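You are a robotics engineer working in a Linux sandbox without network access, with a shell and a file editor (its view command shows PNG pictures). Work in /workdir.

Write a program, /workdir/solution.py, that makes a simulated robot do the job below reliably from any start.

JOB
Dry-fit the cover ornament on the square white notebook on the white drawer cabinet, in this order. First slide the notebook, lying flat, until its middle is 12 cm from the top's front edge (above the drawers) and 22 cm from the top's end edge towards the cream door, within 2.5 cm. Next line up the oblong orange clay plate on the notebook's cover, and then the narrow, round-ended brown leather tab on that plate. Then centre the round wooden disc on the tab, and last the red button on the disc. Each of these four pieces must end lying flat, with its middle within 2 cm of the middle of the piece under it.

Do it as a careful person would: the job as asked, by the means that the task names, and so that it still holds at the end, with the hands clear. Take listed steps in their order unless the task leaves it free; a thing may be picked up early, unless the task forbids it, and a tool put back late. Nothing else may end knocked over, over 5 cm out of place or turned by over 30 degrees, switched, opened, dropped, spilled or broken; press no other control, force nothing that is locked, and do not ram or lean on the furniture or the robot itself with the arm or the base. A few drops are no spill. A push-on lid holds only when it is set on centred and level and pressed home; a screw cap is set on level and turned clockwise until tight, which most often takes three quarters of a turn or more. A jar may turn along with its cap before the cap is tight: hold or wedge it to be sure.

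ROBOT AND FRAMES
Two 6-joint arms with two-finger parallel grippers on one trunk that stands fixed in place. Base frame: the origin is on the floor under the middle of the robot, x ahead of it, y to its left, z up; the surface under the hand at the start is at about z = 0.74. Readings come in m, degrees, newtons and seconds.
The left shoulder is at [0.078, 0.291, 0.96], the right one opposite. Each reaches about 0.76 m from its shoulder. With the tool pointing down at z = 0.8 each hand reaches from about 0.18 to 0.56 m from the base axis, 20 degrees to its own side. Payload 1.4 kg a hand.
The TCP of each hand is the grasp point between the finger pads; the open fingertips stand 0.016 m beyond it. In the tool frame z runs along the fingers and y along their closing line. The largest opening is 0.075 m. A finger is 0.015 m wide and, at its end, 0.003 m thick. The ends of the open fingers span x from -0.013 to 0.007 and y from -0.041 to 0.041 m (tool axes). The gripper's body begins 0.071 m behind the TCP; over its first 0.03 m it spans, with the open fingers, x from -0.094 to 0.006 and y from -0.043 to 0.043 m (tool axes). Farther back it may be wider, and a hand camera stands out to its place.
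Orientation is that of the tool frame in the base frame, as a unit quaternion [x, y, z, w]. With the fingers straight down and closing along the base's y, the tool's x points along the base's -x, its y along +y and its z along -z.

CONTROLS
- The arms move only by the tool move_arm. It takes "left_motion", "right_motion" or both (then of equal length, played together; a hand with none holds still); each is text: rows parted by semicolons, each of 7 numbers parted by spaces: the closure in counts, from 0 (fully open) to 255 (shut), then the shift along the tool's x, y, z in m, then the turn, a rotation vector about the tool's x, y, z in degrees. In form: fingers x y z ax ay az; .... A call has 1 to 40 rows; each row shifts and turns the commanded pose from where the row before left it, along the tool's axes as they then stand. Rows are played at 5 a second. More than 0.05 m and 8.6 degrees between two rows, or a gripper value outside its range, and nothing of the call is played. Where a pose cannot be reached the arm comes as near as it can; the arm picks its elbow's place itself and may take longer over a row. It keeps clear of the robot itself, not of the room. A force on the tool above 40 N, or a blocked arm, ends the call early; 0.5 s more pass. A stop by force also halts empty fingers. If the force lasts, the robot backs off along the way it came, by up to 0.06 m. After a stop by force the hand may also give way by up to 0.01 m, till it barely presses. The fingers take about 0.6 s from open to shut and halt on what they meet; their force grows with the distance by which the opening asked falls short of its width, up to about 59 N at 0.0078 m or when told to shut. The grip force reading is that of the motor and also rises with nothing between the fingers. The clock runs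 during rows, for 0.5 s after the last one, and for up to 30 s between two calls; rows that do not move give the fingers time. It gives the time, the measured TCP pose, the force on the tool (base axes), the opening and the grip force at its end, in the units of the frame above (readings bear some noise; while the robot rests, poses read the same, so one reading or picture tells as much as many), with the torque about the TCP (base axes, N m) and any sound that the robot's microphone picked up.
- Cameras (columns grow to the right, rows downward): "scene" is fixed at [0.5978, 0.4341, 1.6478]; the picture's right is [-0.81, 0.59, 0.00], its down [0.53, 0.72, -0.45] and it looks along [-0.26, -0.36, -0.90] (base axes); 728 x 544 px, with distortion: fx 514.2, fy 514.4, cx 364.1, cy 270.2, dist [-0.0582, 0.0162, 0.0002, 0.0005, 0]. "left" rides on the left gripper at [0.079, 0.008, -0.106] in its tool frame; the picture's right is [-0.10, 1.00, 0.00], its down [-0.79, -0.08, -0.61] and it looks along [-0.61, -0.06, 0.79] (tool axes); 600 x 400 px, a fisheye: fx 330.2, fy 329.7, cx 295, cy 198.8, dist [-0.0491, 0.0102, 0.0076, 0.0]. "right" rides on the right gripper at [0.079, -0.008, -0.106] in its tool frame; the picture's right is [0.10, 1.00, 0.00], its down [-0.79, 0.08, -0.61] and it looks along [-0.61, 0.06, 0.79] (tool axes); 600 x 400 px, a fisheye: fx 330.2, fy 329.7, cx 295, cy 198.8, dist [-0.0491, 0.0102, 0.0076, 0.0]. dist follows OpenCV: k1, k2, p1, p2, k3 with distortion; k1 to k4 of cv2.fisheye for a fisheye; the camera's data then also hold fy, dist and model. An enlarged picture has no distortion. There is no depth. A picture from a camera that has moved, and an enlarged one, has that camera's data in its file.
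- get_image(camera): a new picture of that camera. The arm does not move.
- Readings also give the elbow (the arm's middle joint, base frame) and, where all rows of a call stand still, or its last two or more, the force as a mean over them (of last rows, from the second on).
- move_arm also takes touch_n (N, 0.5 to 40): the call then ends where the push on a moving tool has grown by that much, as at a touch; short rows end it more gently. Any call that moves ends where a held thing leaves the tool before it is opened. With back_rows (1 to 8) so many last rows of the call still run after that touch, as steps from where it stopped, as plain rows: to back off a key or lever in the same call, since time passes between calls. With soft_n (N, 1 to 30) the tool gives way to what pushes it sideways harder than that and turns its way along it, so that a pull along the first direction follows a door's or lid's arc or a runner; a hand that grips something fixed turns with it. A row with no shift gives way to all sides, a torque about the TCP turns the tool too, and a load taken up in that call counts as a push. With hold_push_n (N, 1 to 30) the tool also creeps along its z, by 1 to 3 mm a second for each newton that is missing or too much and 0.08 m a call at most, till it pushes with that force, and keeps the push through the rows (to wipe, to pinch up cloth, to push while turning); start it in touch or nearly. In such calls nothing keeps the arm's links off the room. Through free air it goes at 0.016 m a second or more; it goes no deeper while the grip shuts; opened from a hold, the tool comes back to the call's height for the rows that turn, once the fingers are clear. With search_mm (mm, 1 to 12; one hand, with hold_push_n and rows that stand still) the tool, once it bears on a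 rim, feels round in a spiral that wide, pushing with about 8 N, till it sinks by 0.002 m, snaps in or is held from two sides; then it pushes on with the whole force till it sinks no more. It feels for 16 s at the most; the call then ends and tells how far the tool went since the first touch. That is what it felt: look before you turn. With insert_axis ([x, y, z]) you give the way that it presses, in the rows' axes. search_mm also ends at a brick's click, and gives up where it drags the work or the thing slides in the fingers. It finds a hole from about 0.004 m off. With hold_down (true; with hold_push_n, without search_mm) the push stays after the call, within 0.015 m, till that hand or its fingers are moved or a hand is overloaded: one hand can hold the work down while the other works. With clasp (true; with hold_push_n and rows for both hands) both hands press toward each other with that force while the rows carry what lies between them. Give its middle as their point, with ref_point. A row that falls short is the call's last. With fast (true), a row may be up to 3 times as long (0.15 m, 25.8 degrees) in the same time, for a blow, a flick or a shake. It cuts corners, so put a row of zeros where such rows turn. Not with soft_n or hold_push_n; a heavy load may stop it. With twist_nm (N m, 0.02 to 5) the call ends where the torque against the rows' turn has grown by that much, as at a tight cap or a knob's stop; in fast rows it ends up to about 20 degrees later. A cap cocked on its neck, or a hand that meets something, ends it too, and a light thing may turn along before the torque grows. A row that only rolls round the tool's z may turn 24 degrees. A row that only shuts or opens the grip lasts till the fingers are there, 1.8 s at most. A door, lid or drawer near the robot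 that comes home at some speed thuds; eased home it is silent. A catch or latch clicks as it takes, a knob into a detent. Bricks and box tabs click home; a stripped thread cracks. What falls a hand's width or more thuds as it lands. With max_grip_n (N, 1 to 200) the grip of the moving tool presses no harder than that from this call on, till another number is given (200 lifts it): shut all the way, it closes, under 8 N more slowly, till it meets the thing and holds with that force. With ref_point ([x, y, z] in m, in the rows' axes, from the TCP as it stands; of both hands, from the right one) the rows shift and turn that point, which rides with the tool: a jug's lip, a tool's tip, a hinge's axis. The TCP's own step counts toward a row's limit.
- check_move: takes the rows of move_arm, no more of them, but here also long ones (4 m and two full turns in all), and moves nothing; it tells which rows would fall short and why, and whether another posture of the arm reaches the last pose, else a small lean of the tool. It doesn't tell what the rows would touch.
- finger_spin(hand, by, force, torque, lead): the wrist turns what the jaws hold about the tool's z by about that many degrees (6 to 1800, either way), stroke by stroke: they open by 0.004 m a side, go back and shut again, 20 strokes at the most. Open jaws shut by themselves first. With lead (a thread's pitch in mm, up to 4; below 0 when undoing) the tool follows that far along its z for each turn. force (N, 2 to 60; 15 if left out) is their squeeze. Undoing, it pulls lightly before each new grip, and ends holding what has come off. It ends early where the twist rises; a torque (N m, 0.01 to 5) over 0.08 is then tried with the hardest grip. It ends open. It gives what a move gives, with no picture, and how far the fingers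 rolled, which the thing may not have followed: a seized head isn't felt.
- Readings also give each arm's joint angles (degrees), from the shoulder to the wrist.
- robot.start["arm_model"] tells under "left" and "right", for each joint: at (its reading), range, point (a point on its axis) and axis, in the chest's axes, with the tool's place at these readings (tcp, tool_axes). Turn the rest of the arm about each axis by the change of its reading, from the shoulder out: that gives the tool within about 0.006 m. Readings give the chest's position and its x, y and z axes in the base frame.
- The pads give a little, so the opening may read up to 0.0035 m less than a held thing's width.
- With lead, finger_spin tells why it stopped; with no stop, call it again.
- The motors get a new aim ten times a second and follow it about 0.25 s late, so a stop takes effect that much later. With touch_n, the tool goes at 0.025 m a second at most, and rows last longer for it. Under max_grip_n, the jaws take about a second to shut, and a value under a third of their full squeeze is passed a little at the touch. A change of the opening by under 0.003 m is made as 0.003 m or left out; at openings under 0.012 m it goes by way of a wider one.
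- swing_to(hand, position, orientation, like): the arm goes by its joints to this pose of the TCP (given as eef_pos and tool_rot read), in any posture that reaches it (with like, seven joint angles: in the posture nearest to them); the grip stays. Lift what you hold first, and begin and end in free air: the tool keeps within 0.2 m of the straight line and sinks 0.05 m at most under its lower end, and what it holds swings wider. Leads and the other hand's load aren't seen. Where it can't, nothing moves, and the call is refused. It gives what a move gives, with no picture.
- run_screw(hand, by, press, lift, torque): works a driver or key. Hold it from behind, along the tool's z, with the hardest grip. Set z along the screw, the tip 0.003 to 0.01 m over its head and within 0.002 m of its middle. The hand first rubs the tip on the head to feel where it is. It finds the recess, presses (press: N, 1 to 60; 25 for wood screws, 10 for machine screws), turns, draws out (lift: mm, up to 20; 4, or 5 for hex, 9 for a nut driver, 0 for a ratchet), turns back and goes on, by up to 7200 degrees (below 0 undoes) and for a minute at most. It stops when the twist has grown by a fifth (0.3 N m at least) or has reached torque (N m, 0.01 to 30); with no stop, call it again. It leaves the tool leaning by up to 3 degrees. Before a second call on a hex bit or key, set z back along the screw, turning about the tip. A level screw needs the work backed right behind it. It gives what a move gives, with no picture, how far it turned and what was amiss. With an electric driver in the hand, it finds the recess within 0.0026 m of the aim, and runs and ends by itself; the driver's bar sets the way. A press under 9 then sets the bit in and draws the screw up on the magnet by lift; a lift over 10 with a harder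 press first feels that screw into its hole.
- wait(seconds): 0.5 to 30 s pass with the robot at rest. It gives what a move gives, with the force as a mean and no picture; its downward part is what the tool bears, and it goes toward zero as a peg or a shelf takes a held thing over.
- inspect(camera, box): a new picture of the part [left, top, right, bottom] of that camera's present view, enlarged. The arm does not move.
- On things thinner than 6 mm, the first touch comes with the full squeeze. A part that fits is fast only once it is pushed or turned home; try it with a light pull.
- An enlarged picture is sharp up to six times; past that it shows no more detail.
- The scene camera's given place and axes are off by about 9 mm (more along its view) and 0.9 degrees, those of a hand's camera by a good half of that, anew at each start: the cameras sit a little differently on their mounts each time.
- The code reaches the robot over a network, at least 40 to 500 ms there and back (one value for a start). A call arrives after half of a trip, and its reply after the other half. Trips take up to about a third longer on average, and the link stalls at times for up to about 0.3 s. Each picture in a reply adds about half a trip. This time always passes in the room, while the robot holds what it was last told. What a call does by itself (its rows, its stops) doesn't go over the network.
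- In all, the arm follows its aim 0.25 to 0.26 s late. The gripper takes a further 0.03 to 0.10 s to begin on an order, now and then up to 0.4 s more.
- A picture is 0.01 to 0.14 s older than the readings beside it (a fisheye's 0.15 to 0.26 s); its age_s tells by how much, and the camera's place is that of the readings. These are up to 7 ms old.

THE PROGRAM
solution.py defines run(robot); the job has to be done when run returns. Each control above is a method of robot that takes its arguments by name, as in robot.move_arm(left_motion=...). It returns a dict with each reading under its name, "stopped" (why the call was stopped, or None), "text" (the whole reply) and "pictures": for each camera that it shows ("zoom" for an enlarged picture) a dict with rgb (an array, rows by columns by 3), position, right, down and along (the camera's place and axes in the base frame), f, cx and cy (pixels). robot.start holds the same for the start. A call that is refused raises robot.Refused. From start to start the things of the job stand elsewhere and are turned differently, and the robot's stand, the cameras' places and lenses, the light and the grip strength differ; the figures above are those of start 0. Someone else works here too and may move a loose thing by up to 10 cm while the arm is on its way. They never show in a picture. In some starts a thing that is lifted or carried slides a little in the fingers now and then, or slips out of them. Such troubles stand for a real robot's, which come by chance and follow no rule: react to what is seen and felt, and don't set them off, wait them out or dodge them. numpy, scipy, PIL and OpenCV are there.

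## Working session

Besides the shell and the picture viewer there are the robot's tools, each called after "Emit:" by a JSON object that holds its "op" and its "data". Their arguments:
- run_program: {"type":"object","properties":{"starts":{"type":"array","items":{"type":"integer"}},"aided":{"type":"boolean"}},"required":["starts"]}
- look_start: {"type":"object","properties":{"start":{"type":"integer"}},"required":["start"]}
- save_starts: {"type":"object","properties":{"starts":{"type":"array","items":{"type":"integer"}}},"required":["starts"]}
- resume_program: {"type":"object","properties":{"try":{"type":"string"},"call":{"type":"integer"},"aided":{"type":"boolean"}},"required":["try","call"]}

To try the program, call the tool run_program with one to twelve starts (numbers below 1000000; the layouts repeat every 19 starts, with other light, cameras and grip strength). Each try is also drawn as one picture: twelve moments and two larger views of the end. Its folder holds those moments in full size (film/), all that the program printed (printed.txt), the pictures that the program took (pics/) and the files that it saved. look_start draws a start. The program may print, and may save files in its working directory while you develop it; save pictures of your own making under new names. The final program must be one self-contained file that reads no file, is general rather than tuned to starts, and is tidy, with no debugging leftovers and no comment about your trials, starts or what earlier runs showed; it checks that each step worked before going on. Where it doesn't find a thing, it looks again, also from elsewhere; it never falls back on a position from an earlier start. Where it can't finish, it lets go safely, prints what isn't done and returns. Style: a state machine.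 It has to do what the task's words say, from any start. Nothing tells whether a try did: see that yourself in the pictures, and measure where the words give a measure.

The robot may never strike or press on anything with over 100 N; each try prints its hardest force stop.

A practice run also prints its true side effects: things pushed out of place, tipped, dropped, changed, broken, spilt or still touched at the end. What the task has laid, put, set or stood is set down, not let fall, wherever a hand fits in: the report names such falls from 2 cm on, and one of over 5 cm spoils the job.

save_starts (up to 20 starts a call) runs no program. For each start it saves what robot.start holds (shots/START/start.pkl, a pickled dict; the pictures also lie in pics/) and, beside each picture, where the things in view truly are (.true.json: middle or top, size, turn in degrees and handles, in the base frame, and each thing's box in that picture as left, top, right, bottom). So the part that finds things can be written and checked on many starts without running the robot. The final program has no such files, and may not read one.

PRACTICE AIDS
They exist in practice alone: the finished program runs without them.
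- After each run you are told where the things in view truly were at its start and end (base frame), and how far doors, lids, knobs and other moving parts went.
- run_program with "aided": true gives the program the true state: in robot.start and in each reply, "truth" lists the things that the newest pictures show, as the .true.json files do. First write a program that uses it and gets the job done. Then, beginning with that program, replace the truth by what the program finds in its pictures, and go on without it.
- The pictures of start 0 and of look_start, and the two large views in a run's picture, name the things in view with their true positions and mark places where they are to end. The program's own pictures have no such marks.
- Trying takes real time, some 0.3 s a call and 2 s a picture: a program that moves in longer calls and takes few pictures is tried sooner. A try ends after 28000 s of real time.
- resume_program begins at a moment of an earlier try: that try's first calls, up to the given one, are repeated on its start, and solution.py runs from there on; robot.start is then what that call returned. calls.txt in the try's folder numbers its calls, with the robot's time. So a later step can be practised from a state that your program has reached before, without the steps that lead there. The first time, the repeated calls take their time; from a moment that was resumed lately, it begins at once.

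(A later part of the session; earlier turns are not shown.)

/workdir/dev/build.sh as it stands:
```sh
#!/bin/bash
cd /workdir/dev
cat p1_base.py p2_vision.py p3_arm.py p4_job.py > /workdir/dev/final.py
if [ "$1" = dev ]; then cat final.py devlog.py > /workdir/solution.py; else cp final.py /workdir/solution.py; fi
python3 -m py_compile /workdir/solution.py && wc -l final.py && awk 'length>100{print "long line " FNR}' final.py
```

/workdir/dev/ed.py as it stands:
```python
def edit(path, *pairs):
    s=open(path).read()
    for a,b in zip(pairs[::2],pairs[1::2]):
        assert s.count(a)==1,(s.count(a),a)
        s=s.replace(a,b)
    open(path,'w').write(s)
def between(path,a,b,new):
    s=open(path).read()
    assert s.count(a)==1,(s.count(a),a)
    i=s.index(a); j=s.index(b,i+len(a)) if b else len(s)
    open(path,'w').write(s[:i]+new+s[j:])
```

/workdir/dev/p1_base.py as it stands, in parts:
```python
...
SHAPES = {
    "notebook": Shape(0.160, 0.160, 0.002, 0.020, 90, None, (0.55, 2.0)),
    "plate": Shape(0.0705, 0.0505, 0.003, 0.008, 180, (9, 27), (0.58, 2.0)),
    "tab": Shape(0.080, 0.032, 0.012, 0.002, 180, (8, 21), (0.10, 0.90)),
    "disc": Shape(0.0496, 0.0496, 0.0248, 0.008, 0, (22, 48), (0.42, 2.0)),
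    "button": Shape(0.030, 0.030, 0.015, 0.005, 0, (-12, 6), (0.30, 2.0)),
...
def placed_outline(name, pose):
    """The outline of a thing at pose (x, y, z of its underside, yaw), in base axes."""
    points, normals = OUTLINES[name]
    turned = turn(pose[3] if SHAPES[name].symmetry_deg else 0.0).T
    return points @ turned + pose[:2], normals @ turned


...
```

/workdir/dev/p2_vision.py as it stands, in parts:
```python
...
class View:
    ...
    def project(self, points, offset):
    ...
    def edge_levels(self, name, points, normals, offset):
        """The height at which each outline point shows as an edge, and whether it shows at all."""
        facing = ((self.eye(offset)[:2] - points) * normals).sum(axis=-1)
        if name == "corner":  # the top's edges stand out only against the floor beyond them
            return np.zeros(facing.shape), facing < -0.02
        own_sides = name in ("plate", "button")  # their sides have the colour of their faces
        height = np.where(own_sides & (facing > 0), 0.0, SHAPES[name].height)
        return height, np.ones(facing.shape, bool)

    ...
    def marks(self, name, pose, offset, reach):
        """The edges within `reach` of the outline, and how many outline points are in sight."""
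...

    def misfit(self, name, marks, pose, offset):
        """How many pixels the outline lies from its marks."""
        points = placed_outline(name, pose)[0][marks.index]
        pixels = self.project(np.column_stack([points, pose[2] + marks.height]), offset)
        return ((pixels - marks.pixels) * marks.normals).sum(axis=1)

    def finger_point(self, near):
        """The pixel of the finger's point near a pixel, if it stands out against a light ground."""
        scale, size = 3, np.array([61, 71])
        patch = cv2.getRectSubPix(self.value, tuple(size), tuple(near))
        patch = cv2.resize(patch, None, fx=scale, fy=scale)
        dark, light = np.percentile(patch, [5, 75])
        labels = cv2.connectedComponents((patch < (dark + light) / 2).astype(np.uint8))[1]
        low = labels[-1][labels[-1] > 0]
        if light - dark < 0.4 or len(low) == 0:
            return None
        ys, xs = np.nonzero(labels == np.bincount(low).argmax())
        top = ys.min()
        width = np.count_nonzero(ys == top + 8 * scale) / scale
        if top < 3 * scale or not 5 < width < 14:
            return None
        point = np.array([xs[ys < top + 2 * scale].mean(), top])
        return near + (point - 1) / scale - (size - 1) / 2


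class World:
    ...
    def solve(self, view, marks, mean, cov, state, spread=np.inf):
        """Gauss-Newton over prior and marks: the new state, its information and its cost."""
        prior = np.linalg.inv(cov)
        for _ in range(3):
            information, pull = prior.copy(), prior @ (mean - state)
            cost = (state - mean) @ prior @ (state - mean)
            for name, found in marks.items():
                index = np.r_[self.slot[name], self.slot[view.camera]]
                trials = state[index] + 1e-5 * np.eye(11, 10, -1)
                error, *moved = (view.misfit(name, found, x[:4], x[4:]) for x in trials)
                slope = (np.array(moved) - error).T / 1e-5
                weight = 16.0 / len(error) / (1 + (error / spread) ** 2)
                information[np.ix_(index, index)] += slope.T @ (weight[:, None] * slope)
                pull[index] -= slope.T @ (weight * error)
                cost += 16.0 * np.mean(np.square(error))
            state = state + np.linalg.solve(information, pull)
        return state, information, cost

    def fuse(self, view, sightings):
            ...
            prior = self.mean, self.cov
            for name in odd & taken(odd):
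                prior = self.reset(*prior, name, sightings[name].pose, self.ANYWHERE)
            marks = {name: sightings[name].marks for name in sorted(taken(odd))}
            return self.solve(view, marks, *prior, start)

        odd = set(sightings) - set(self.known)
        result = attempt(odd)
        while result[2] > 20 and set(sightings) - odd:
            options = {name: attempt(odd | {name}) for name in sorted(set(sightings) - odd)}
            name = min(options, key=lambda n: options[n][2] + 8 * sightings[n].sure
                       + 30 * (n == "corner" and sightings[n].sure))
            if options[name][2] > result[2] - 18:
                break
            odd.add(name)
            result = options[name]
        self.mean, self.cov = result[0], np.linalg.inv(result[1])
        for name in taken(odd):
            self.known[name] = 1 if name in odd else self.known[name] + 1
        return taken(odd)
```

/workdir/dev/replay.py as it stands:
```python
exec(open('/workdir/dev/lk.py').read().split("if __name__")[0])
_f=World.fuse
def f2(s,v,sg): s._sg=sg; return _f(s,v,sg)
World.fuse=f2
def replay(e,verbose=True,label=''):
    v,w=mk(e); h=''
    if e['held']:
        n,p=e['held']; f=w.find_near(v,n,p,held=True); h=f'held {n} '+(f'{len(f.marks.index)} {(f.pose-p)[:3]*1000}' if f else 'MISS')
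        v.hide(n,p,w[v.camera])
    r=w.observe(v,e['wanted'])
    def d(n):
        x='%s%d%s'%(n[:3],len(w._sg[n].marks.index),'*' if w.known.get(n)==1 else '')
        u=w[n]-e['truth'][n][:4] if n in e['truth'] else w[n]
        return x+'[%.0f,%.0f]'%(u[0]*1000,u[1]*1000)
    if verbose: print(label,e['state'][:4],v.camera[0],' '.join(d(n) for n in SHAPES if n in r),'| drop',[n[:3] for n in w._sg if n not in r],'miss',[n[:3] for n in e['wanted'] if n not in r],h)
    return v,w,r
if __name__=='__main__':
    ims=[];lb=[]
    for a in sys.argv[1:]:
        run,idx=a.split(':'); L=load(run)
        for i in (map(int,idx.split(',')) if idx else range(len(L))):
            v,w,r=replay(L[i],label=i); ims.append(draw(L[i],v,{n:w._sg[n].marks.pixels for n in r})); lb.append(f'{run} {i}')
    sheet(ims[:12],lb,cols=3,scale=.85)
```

View /tmp/m0.png

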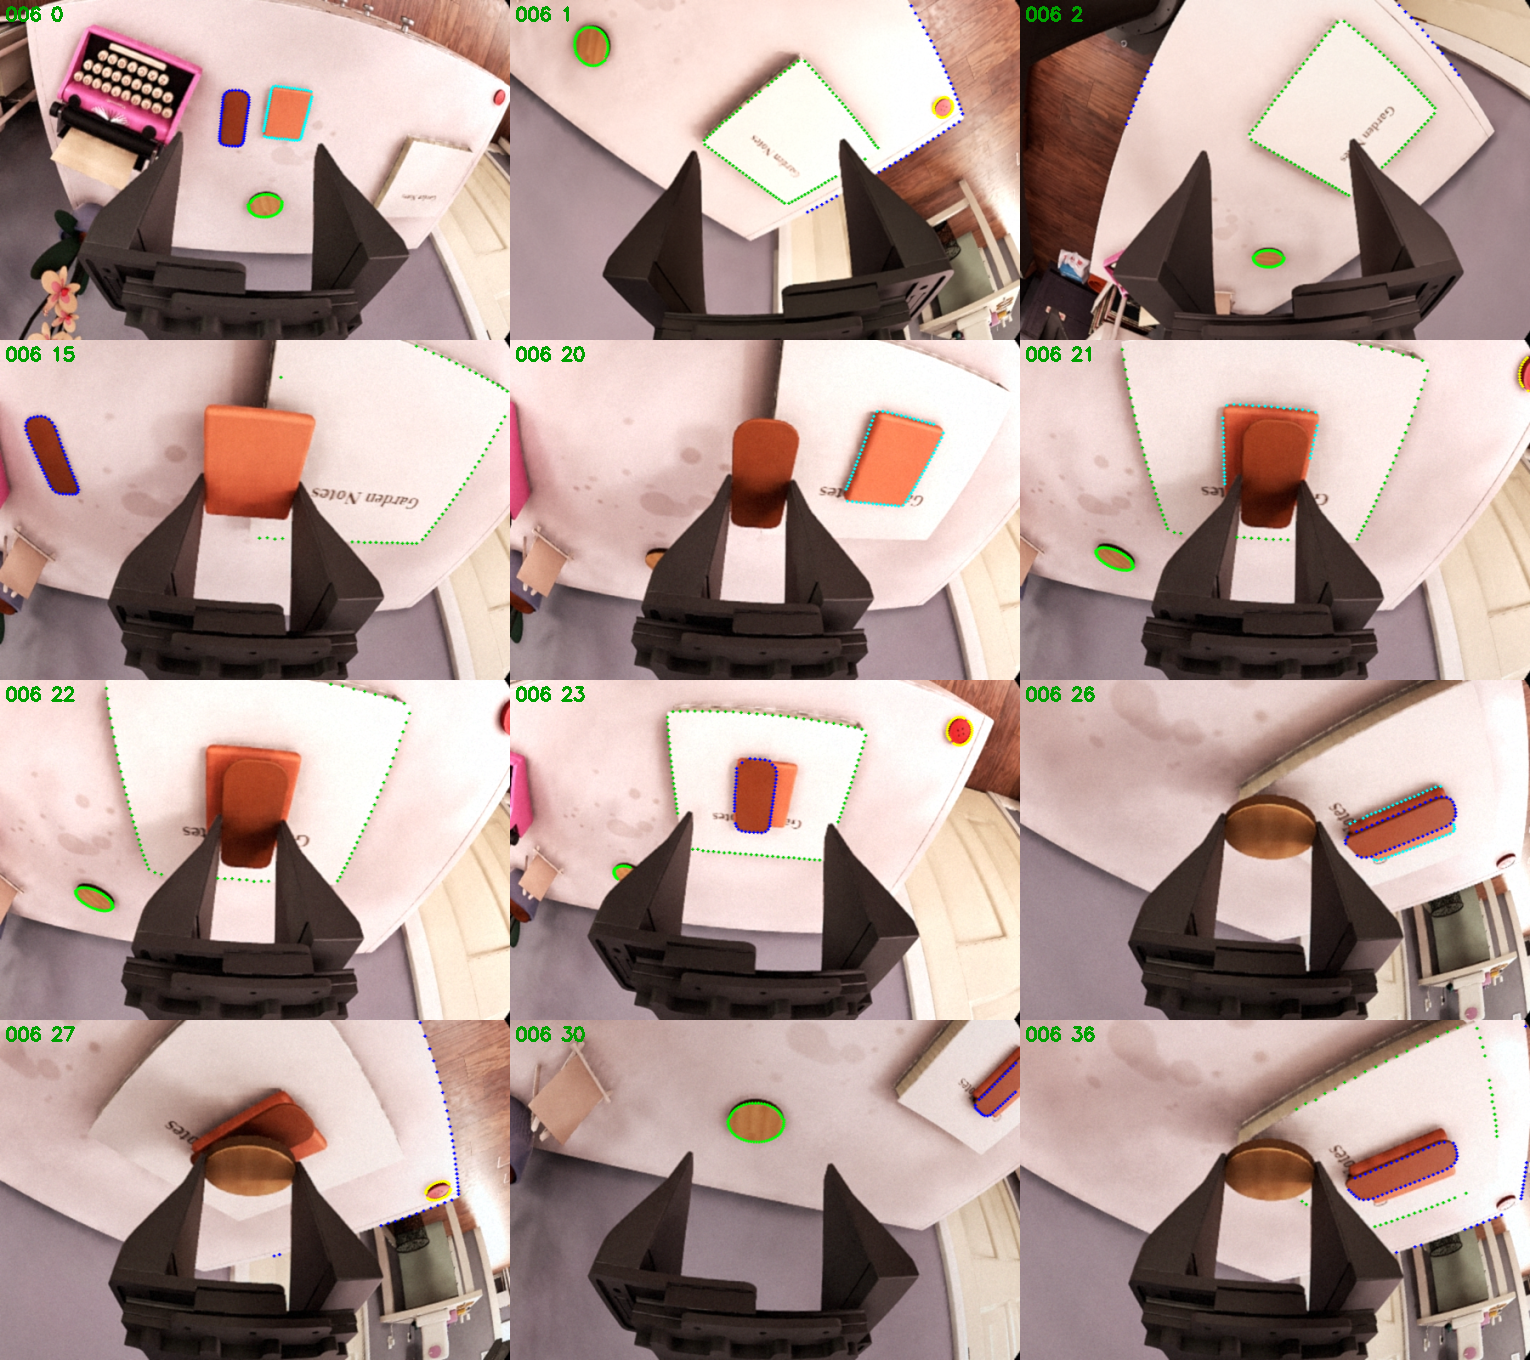

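```bash
cd /workdir/dev; sed -i '1s/.*/from lk import */' replay.py; sed -i '1s/.*/import sys; sys.path.insert(0,"\/workdir\/dev"); from replay import */' /tmp/dbg3.py; cp /tmp/dbg3.py resid.py; python3 resid.py 006 20,22,37,42,48,26
```

```text
20 carr r pla70[5,2] | drop ['not'] miss [] held tab 30 [ 0. -0. -0.]
   joint cost 56 cam change [-0.3 -4.1  1.1 -4.4 17.  -3.5] sig [ 4.9  4.7  2.8 22.  22.5 23.6]
      plate mean 1.2 rms 1.3 shift [ 0.9 -0.9 -0.4 -1.7] z 0.7603
      notebook mean -0.6 rms 0.9 shift [-0.5  0.7  0.3  0.2] z 0.7407
22 carr r not70[3,1] dis59[0,-0] | drop ['pla'] miss ['pla'] held tab MISS
   joint cost 36 cam change [-1.1  0.9 -0.7  2.1  1.5  2.3] sig [4.  4.  0.9 7.5 7.1 9.6]
      disc mean -0.5 rms 0.5 shift [-0.2  0.2  0.  -0.2] z 0.7404
      plate mean 0.8 rms 1.0 shift [ 0.1 -0.5 -0.5 -3.7] z 0.7612
      notebook mean -0.4 rms 0.6 shift [ 0.1 -0.1  0.3 -0. ] z 0.7412
37 carr r not73[4,0] but36[6,5] cor37[11,4] | drop ['pla'] miss ['tab'] held disc 44 [-0.2 -0.2  0.2]
   joint cost 65 cam change [-0.  -0.8  0.1 -0.6  2.   3.1] sig [ 3.5  3.5  1.6 11.1 11.8 12.5]
      button mean 0.1 rms 0.3 shift [-0.1  0.5  0.   2.1] z 0.7399
      plate mean 1.1 rms 1.6 shift [ 1.7  1.8 -0.4 14.2] z 0.7601
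      notebook mean -0.4 rms 0.6 shift [-0.2 -1.5  0.4 -2.2] z 0.7401
      corner mean 0.0 rms 0.2 shift [-0.   0.   0.  -0.3] z 0.74
42 carr l not73[3,1] tab18[3,0] | drop ['dis'] miss ['dis'] held button 23 [-0.1  0.1  0.3]
   joint cost 43 cam change [-1.5  3.5 -0.7 -6.   3.2  2.8] sig [ 4.1  4.1  3.1 24.  23.5 23.9]
      disc mean -0.8 rms 1.2 shift [-0.9 -0.1  0.3  6.5] z 0.7707
      tab mean 0.4 rms 0.5 shift [ 0.4  0.7 -0.1 -6.4] z 0.7691
      notebook mean 0.2 rms 0.6 shift [ 0.3 -0.1 -0.1  1.1] z 0.74
48 appr l dis50[3,-1] but36[7,-6] | drop ['not'] miss [] 
   joint cost 31 cam change [ 0.5  2.5  1.4 -3.2  6.5  1.5] sig [ 3.8  3.6  2.6 14.7 14.8 16.1]
      button mean 0.4 rms 0.5 shift [ 0.2  1.  -0.1 16.8] z 0.7401
      disc mean -0.6 rms 0.8 shift [-0.1  0.9 -0.2 45.2] z 0.7711
      notebook mean 0.3 rms 0.8 shift [ 0.2 -0.6  0.2  2.4] z 0.7401
26 carr r pla47*[4,5] tab49[4,1] | drop ['not', 'cor'] miss [] held disc 42 [-1.4 -1.5  1.5]
   joint cost 1389 cam change [ -4.5  -0.5  -1.7  17.7 -40.1 -27.4] sig [ 4.4  4.4  2.6 23.6 23.5 28.7]
      tab mean -0.2 rms 1.8 shift [-3.4 -3.6 -0.8 21.1] z 0.769
      plate mean 2.7 rms 2.9 shift [-2.7  0.2 -1.  11. ] z 0.7606
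      notebook mean -1.5 rms 3.7 shift [-19.7  -2.5   1.4   0.4] z 0.7413
      corner mean 0.4 rms 2.1 shift [ 5.7  0.8 -0.2 -4.5] z 0.74
```

View /tmp/m0.png

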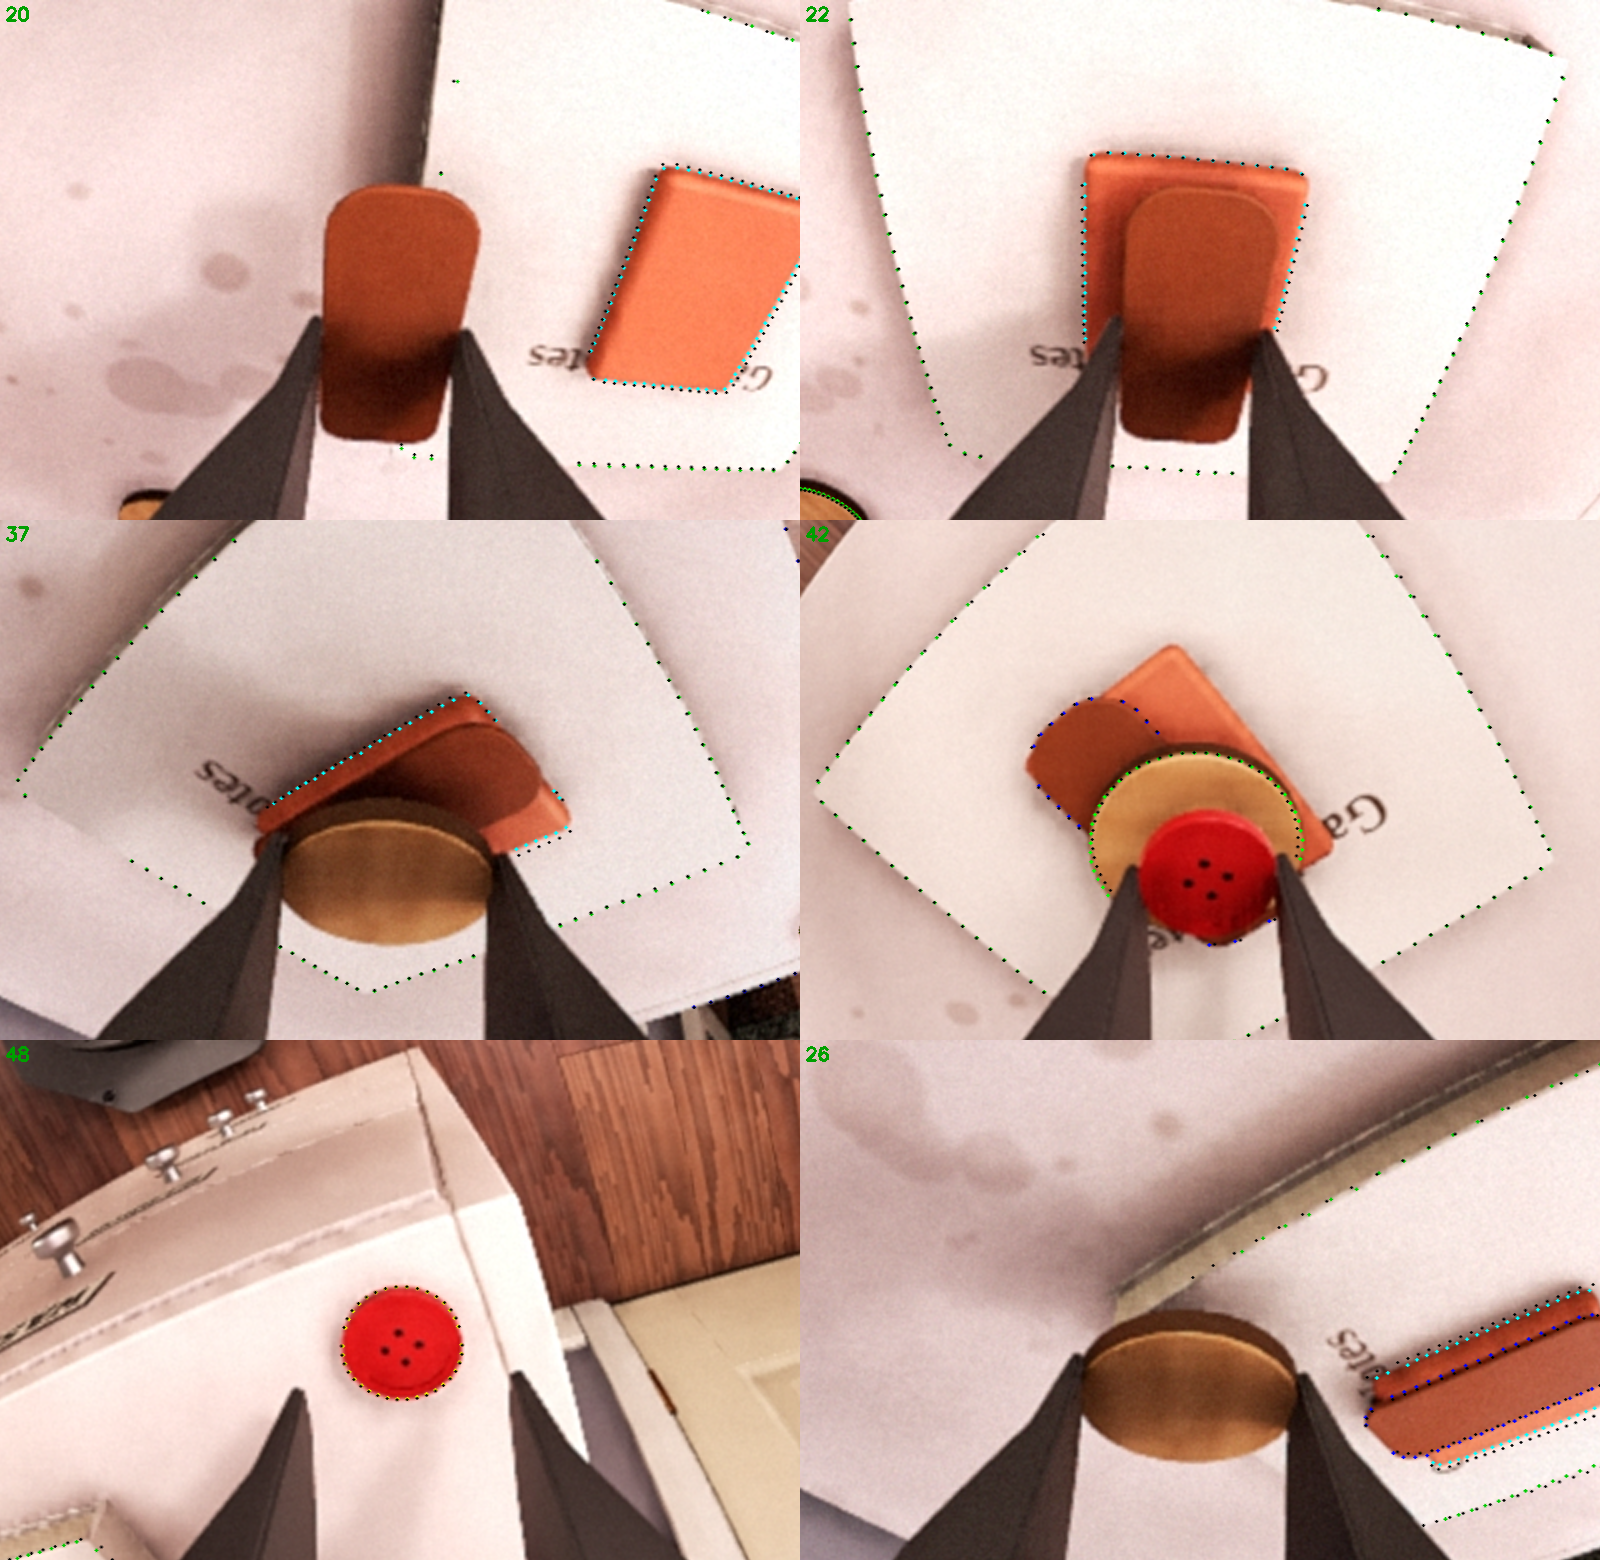

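```bash
cd /workdir/dev; python3 - <<'E'
from ed import *
between('p2_vision.py','    def misfit(self','    def finger_point','''    def misfit(self, name, marks, pose, offset):
        """How far the outline lies from its marks, in units of an edge's usual error."""
        points = placed_outline(name, pose)[0][marks.index]
        points = np.column_stack([points, pose[2] + marks.height])
        usual = np.hypot(0.85, 0.00045 * self.focal[0] / np.linalg.norm(points - self.centre, axis=1))
        return ((self.project(points, offset) - marks.pixels) * marks.normals).sum(axis=1) / usual

''')
edit('p2_vision.py','weight = 16.0 / len','weight = 12.0 / len','cost += 16.0 *','cost += 12.0 *','result[2] > 20 and','result[2] > 24 and','result[2] - 18:','result[2] - 20:')
edit('p1_base.py','0.0705, 0.0505, 0.003, 0.008','0.070, 0.050, 0.003, 0.008','0.0496, 0.0496, 0.0248','0.050, 0.050, 0.025')
edit('p2_vision.py','''        height = np.where(own_sides & (facing > 0), 0.0, SHAPES[name].height)
''','''        height = np.where(own_sides & (facing > 0), 0.0, SHAPES[name].height)
''')
E
./build.sh dev >/dev/null; python3 replay.py 006:0,20,21,22,23,26,27,37,38,42,48,50
```

```text
0 surv r pla70*[1,-9] tab54*[1,-10] dis58*[-3,-16] | drop [] miss ['not', 'but', 'cor'] 
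20 carr r pla70[4,2] | drop ['not'] miss [] held tab 33 [-0.  -0.   0.1]
21 carr r not69[3,2] pla39[5,0] dis59[1,-0] but13[4,5] | drop [] miss [] held tab MISS
22 carr r not70[3,1] pla44[5,-0] dis59[0,-0] | drop [] miss [] held tab MISS
23 chec r not86[3,1] tab49[4,0] dis23[0,1] but36[5,5] | drop ['pla'] miss ['pla'] 
26 carr r pla48[4,1] tab48[5,-1] cor23[11,3] | drop ['not'] miss [] held disc 42 [-0.7 -0.8  0.8]
27 carr r pla33[6,1] but36[6,6] cor37[11,4] | drop ['not'] miss ['tab'] held disc 45 [ 2.6  2.7 -2.6]
37 carr r not74[4,0] but36[6,5] cor37[11,4] | drop ['pla'] miss ['tab'] held disc 44 [ 0.4  0.5 -0.4]
38 chec r not98[4,-1] dis59[2,-2] but36[6,5] | drop [] miss ['tab', 'pla'] 
42 carr l not73[4,1] tab21[3,0] dis37[2,0] | drop [] miss [] held button 27 [-0.1  0.1  0.4]
48 appr l not67[4,0] dis50[3,-0] but36[7,-4] | drop [] miss [] 
50 carr l not73[5,-0] pla24[5,-2] dis38[3,-0] | drop [] miss [] held button 29 [-0.   0.   0.1]
```

Emit:
{"op": "run_program", "data": {"starts": [0,1,2,3], "aided": true}}

```text
start 0: the program ran to its end; ended at 312 s after 237 calls; force stops 0; side effects: none; picture: runs/007_start0/film.png
truly, at the start (base frame, m): notebook middle [0.512, 0.142, 0.75], turned -180.0 degrees; side cabinet top top [0.512, -0.1, 0.74], turned -90.0 degrees; polymer clay slab middle [0.43, -0.127, 0.744], turned 180.0 degrees; stiff leather tab middle [0.446, -0.191, 0.741], turned 180.0 degrees; wooden magnet blank middle [0.589, -0.128, 0.744], turned -160.0 degrees; coat button middle [0.323, 0.236, 0.742], turned 127.0 degrees; typewriter q key middle [0.423, -0.267, 0.778], slid to -0.0 (shut 0.0, open 0.003); typewriter a key middle [0.408, -0.267, 0.772], slid to -0.0 (shut 0.0, open 0.003); typewriter w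 key middle [0.419, -0.278, 0.778], slid to -0.0 (shut 0.0, open 0.003); typewriter s key middle [0.403, -0.279, 0.772], slid to -0.0 (shut 0.0, open 0.003); typewriter e key middle [0.414, -0.29, 0.778], slid to -0.0 (shut 0.0, open 0.003); typewriter z key middle [0.389, -0.273, 0.766], slid to -0.0 (shut 0.0, open 0.003); typewriter d key middle [0.398, -0.291, 0.772], slid to -0.0 (shut 0.0, open 0.003); typewriter r key middle [0.409, -0.302, 0.778], slid to -0.0 (shut 0.0, open 0.003); typewriter x key middle [0.385, -0.285, 0.766], slid to -0.0 (shut 0.0, open 0.003); typewriter f key middle [0.393, -0.303, 0.772], slid to -0.0 (shut 0.0, open 0.003)
truly, at the end (base frame, m): notebook middle [0.415, 0.052, 0.75], turned -180.0 degrees; side cabinet top top [0.512, -0.1, 0.74], turned -90.0 degrees; polymer clay slab middle [0.408, 0.05, 0.764], turned -180.0 degrees; stiff leather tab middle [0.405, 0.043, 0.769], turned -180.0 degrees; wooden magnet blank middle [0.408, 0.044, 0.774], turned -132.0 degrees; coat button middle [0.404, 0.048, 0.781], turned 107.0 degrees; typewriter m key middle [0.361, -0.345, 0.766], slid to -0.0 (shut 0.0, open 0.003); typewriter l key middle [0.369, -0.362, 0.772], slid to -0.0 (shut 0.0, open 0.003); typewriter k key middle [0.374, -0.35, 0.772], slid to -0.0 (shut 0.0, open 0.003); typewriter n key middle [0.365, -0.333, 0.766], slid to -0.0 (shut 0.0, open 0.003); typewriter j key middle [0.379, -0.338, 0.772], slid to -0.0 (shut 0.0, open 0.003); typewriter p key middle [0.38, -0.373, 0.778], slid to -0.0 (shut 0.0, open 0.003); typewriter o key middle [0.385, -0.361, 0.778], slid to -0.0 (shut 0.0, open 0.003); typewriter b key middle [0.37, -0.321, 0.766], slid to -0.0 (shut 0.0, open 0.003); typewriter i key middle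 [0.39, -0.35, 0.778], slid to -0.0 (shut 0.0, open 0.003); typewriter h key middle [0.384, -0.326, 0.772], slid to -0.0 (shut 0.0, open 0.003)
truly, parts that move: typewriter q key slides from 0 (shut) to 3 (open) mm: -0 at the start, -0 to -0 on the way, -0 at the end; typewriter a key slides from 0 (shut) to 3 (open) mm: -0 at the start, -0 to -0 on the way, -0 at the end; typewriter w key slides from 0 (shut) to 3 (open) mm: -0 at the start, -0 to -0 on the way, -0 at the end; typewriter s key slides from 0 (shut) to 3 (open) mm: -0 at the start, -0 to -0 on the way, -0 at the end; typewriter e key slides from 0 (shut) to 3 (open) mm: -0 at the start, -0 to -0 on the way, -0 at the end; typewriter z key slides from 0 (shut) to 3 (open) mm: -0 at the start, -0 to -0 on the way, -0 at the end; typewriter d key slides from 0 (shut) to 3 (open) mm: -0 at the start, -0 to -0 on the way, -0 at the end; typewriter r key slides from 0 (shut) to 3 (open) mm: -0 at the start, -0 to -0 on the way, -0 at the end
stopped: stopped in row 7 (right hand): the held thing left the tool; the commanded pose 
Done: the notebook is in its place, with plate, tab, disc and button stacked on it.
sur sli:not app:pla pla app:tab app:tab pla app:dis pla app:but pla fin | calls 237 looks 38

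start 1: the program ran to its end; ended at 537 s after 368 calls; force stops 0; side effects: none; picture: runs/007_start1/film.png
truly, at the start (base frame, m): notebook middle [0.53, 0.09, 0.75], turned 180.0 degrees; side cabinet top top [0.512, -0.15, 0.74], turned -90.0 degrees; polymer clay slab middle [0.511, -0.189, 0.744], turned 180.0 degrees; stiff leather tab middle [0.398, -0.239, 0.741], turned 180.0 degrees; wooden magnet blank middle [0.545, -0.063, 0.744], turned -95.0 degrees; coat button middle [0.319, 0.154, 0.742], turned -37.0 degrees; typewriter a key middle [0.408, -0.317, 0.772], slid to -0.0 (shut 0.0, open 0.003); typewriter z key middle [0.389, -0.323, 0.766], slid to -0.0 (shut 0.0, open 0.003); typewriter q key middle [0.423, -0.317, 0.778], slid to -0.0 (shut 0.0, open 0.003); typewriter s key middle [0.403, -0.329, 0.772], slid to -0.0 (shut 0.0, open 0.003); typewriter w key middle [0.419, -0.328, 0.778], slid to -0.0 (shut 0.0, open 0.003); typewriter x key middle [0.385, -0.335, 0.766], slid to -0.0 (shut 0.0, open 0.003); typewriter d key middle [0.398, -0.341, 0.772], slid to -0.0 (shut 0.0, open 0.003); typewriter e key middle [0.414, -0.34, 0.778], slid to -0.0 (shut 0.0, open 0.003); typewriter c key middle [0.38, -0.347, 0.766], slid to -0.0 (shut 0.0, open 0.003); typewriter f key middle [0.393, -0.353, 0.772], slid to -0.0 (shut 0.0, open 0.003)
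truly, at the end (base frame, m): notebook middle [0.42, 0.014, 0.75], turned 175.0 degrees; side cabinet top top [0.512, -0.15, 0.74], turned -90.0 degrees; polymer clay slab middle [0.411, 0.013, 0.764], turned -93.0 degrees; stiff leather tab middle [0.368, -0.009, 0.761], turned -93.0 degrees; wooden magnet blank middle [0.364, -0.001, 0.768], turned -103.0 degrees; coat button middle [0.363, 0.149, 0.742], turned -28.0 degrees; typewriter space bar middle [0.363, -0.354, 0.762], slid to -0.0 (shut 0.0, open 0.003); typewriter v key middle [0.375, -0.359, 0.766], slid to -0.0 (shut 0.0, open 0.003); typewriter c key middle [0.38, -0.347, 0.766], slid to -0.0 (shut 0.0, open 0.003); typewriter b key middle [0.37, -0.371, 0.766], slid to -0.0 (shut 0.0, open 0.003); typewriter x key middle [0.385, -0.335, 0.766], slid to -0.0 (shut 0.0, open 0.003); typewriter n key middle [0.365, -0.383, 0.766], slid to -0.0 (shut 0.0, open 0.003); typewriter g key middle [0.388, -0.364, 0.772], slid to -0.0 (shut 0.0, open 0.003); typewriter f key middle [0.393, -0.353, 0.772], slid to -0.0 (shut 0.0, open 0.003); typewriter h key middle [0.384, -0.376, 0.772], slid to -0.0 (shut 0.0, open 0.003); typewriter z key middle [0.389, -0.323, 0.766], slid to -0.0 (shut 0.0, open 0.003)
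truly, parts that move: typewriter a key slides from 0 (shut) to 3 (open) mm: -0 at the start, -0 to -0 on the way, -0 at the end; typewriter z key slides from 0 (shut) to 3 (open) mm: -0 at the start, -0 to -0 on the way, -0 at the end; typewriter q key slides from 0 (shut) to 3 (open) mm: -0 at the start, -0 to -0 on the way, -0 at the end; typewriter s key slides from 0 (shut) to 3 (open) mm: -0 at the start, -0 to -0 on the way, -0 at the end; typewriter w key slides from 0 (shut) to 3 (open) mm: -0 at the start, -0 to -0 on the way, -0 at the end; typewriter x key slides from 0 (shut) to 3 (open) mm: -0 at the start, -0 to -0 on the way, -0 at the end; typewriter d key slides from 0 (shut) to 3 (open) mm: -0 at the start, -0 to -0 on the way, -0 at the end; typewriter e key slides from 0 (shut) to 3 (open) mm: -0 at the start, -0 to -0 on the way, -0 at the end
Not done: disc, button not in place. Not found: disc.
sur sli:not sli:not app:pla pla app:tab pla app:dis pla app:but pla fin app:but pla app:dis sur sur app:dis sur app:dis sur sur sur giv | calls 368 looks 75

start 2: the program ran to its end; ended at 358 s after 256 calls; force stops 0; side effects: none; picture: runs/007_start2/film.png
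truly, at the start (base frame, m): notebook middle [0.53, 0.09, 0.75], turned 180.0 degrees; side cabinet top top [0.512, -0.15, 0.74], turned -90.0 degrees; polymer clay slab middle [0.477, -0.212, 0.744], turned 180.0 degrees; stiff leather tab middle [0.398, -0.221, 0.741], turned 180.0 degrees; wooden magnet blank middle [0.578, -0.243, 0.744], turned 177.0 degrees; coat button middle [0.34, 0.189, 0.742], turned -107.0 degrees; typewriter q key middle [0.423, -0.317, 0.778], slid to -0.0 (shut 0.0, open 0.003); typewriter a key middle [0.408, -0.317, 0.772], slid to -0.0 (shut 0.0, open 0.003); typewriter w key middle [0.419, -0.328, 0.778], slid to -0.0 (shut 0.0, open 0.003); typewriter z key middle [0.389, -0.323, 0.766], slid to -0.0 (shut 0.0, open 0.003); typewriter s key middle [0.403, -0.329, 0.772], slid to -0.0 (shut 0.0, open 0.003); typewriter e key middle [0.414, -0.34, 0.778], slid to -0.0 (shut 0.0, open 0.003); typewriter x key middle [0.385, -0.335, 0.766], slid to -0.0 (shut 0.0, open 0.003); typewriter d key middle [0.398, -0.341, 0.772], slid to -0.0 (shut 0.0, open 0.003); typewriter r key middle [0.409, -0.352, 0.778], slid to -0.0 (shut 0.0, open 0.003); typewriter c key middle [0.38, -0.347, 0.766], slid to -0.0 (shut 0.0, open 0.003)
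truly, at the end (base frame, m): notebook middle [0.412, 0.009, 0.75], turned 175.0 degrees; side cabinet top top [0.512, -0.15, 0.74], turned -90.0 degrees; polymer clay slab middle [0.412, 0.01, 0.764], turned -96.0 degrees; stiff leather tab middle [0.409, 0.007, 0.769], turned -95.0 degrees; wooden magnet blank middle [0.409, 0.009, 0.774], turned -138.0 degrees; coat button middle [0.405, 0.011, 0.781], turned -131.0 degrees; typewriter space bar middle [0.363, -0.354, 0.762], slid to -0.0 (shut 0.0, open 0.003); typewriter v key middle [0.375, -0.359, 0.766], slid to -0.0 (shut 0.0, open 0.003); typewriter c key middle [0.38, -0.347, 0.766], slid to -0.0 (shut 0.0, open 0.003); typewriter b key middle [0.37, -0.371, 0.766], slid to -0.0 (shut 0.0, open 0.003); typewriter x key middle [0.385, -0.335, 0.766], slid to -0.0 (shut 0.0, open 0.003); typewriter n key middle [0.365, -0.383, 0.766], slid to -0.0 (shut 0.0, open 0.003); typewriter g key middle [0.388, -0.364, 0.772], slid to -0.0 (shut 0.0, open 0.003); typewriter f key middle [0.393, -0.353, 0.772], slid to -0.0 (shut 0.0, open 0.003); typewriter z key middle [0.389, -0.323, 0.766], slid to -0.0 (shut 0.0, open 0.003); typewriter h key middle [0.384, -0.376, 0.772], slid to -0.0 (shut 0.0, open 0.003)
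truly, parts that move: typewriter q key slides from 0 (shut) to 3 (open) mm: -0 at the start, -0 to -0 on the way, -0 at the end; typewriter a key slides from 0 (shut) to 3 (open) mm: -0 at the start, -0 to -0 on the way, -0 at the end; typewriter w key slides from 0 (shut) to 3 (open) mm: -0 at the start, -0 to -0 on the way, -0 at the end; typewriter z key slides from 0 (shut) to 3 (open) mm: -0 at the start, -0 to -0 on the way, -0 at the end; typewriter s key slides from 0 (shut) to 3 (open) mm: -0 at the start, -0 to -0 on the way, -0 at the end; typewriter e key slides from 0 (shut) to 3 (open) mm: -0 at the start, -0 to -0 on the way, -0 at the end; typewriter x key slides from 0 (shut) to 3 (open) mm: -0 at the start, -0 to -0 on the way, -0 at the end; typewriter d key slides from 0 (shut) to 3 (open) mm: -0 at the start, -0 to -0 on the way, -0 at the end
Done: the notebook is in its place, with plate, tab, disc and button stacked on it.
sur sli:not sli:not app:pla pla app:tab pla app:dis pla app:but pla fin | calls 256 looks 47

start 3: the program ran to its end; ended at 57 s after 26 calls; force stops 0; side effects: none; picture: runs/007_start3/film.png
truly, at the start (base frame, m): notebook middle [0.53, 0.14, 0.75], turned 180.0 degrees; side cabinet top top [0.512, -0.1, 0.74], turned -90.0 degrees; polymer clay slab middle [0.476, -0.181, 0.744], turned 180.0 degrees; stiff leather tab middle [0.381, -0.184, 0.741], turned 180.0 degrees; wooden magnet blank middle [0.546, -0.053, 0.744], turned 137.0 degrees; coat button middle [0.337, 0.235, 0.742], turned 146.0 degrees; typewriter q key middle [0.423, -0.267, 0.778], slid to -0.0 (shut 0.0, open 0.003); typewriter a key middle [0.408, -0.267, 0.772], slid to -0.0 (shut 0.0, open 0.003);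 typewriter z key middle [0.389, -0.273, 0.766], slid to -0.0 (shut 0.0, open 0.003); typewriter w key middle [0.419, -0.278, 0.778], slid to -0.0 (shut 0.0, open 0.003); typewriter s key middle [0.403, -0.279, 0.772], slid to -0.0 (shut 0.0, open 0.003); typewriter e key middle [0.414, -0.29, 0.778], slid to -0.0 (shut 0.0, open 0.003); typewriter x key middle [0.385, -0.285, 0.766], slid to -0.0 (shut 0.0, open 0.003); typewriter d key middle [0.398, -0.291, 0.772], slid to -0.0 (shut 0.0, open 0.003); typewriter r key middle [0.409, -0.302, 0.778], slid to -0.0 (shut 0.0, open 0.003); typewriter c key middle [0.38, -0.297, 0.766], slid to -0.0 (shut 0.0, open 0.003)
truly, at the end (base frame, m): notebook middle [0.53, 0.14, 0.75], turned 180.0 degrees; side cabinet top top [0.512, -0.1, 0.74], turned -90.0 degrees; polymer clay slab middle [0.476, -0.181, 0.744], turned 180.0 degrees; stiff leather tab middle [0.381, -0.184, 0.741], turned 180.0 degrees; wooden magnet blank middle [0.546, -0.053, 0.744], turned 137.0 degrees; coat button middle [0.337, 0.235, 0.742], turned 146.0 degrees; typewriter m key middle [0.361, -0.345, 0.766], slid to -0.0 (shut 0.0, open 0.003); typewriter n key middle [0.365, -0.333, 0.766], slid to -0.0 (shut 0.0, open 0.003); typewriter k key middle [0.374, -0.35, 0.772], slid to -0.0 (shut 0.0, open 0.003); typewriter l key middle [0.369, -0.362, 0.772], slid to -0.0 (shut 0.0, open 0.003); typewriter j key middle [0.379, -0.338, 0.772], slid to -0.0 (shut 0.0, open 0.003); typewriter b key middle [0.37, -0.321, 0.766], slid to -0.0 (shut 0.0, open 0.003); typewriter space bar middle [0.363, -0.304, 0.762], slid to -0.0 (shut 0.0, open 0.003); typewriter h key middle [0.384, -0.326, 0.772], slid to -0.0 (shut 0.0, open 0.003); typewriter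 o key middle [0.385, -0.361, 0.778], slid to -0.0 (shut 0.0, open 0.003); typewriter i key middle [0.39, -0.35, 0.778], slid to -0.0 (shut 0.0, open 0.003)
truly, parts that move: typewriter q key slides from 0 (shut) to 3 (open) mm: -0 at the start, -0 to -0 on the way, -0 at the end; typewriter a key slides from 0 (shut) to 3 (open) mm: -0 at the start, -0 to -0 on the way, -0 at the end; typewriter z key slides from 0 (shut) to 3 (open) mm: -0 at the start, -0 to -0 on the way, -0 at the end; typewriter w key slides from 0 (shut) to 3 (open) mm: -0 at the start, -0 to -0 on the way, -0 at the end; typewriter s key slides from 0 (shut) to 3 (open) mm: -0 at the start, -0 to -0 on the way, -0 at the end; typewriter e key slides from 0 (shut) to 3 (open) mm: -0 at the start, -0 to -0 on the way, -0 at the end; typewriter x key slides from 0 (shut) to 3 (open) mm: -0 at the start, -0 to -0 on the way, -0 at the end; typewriter d key slides from 0 (shut) to 3 (open) mm: -0 at the start, -0 to -0 on the way, -0 at the end
Refused: row 13 steps farther than a row can; nothing moved
Not done: notebook, plate, tab, disc, button not in place.
sur giv | calls 25 looks 10
```

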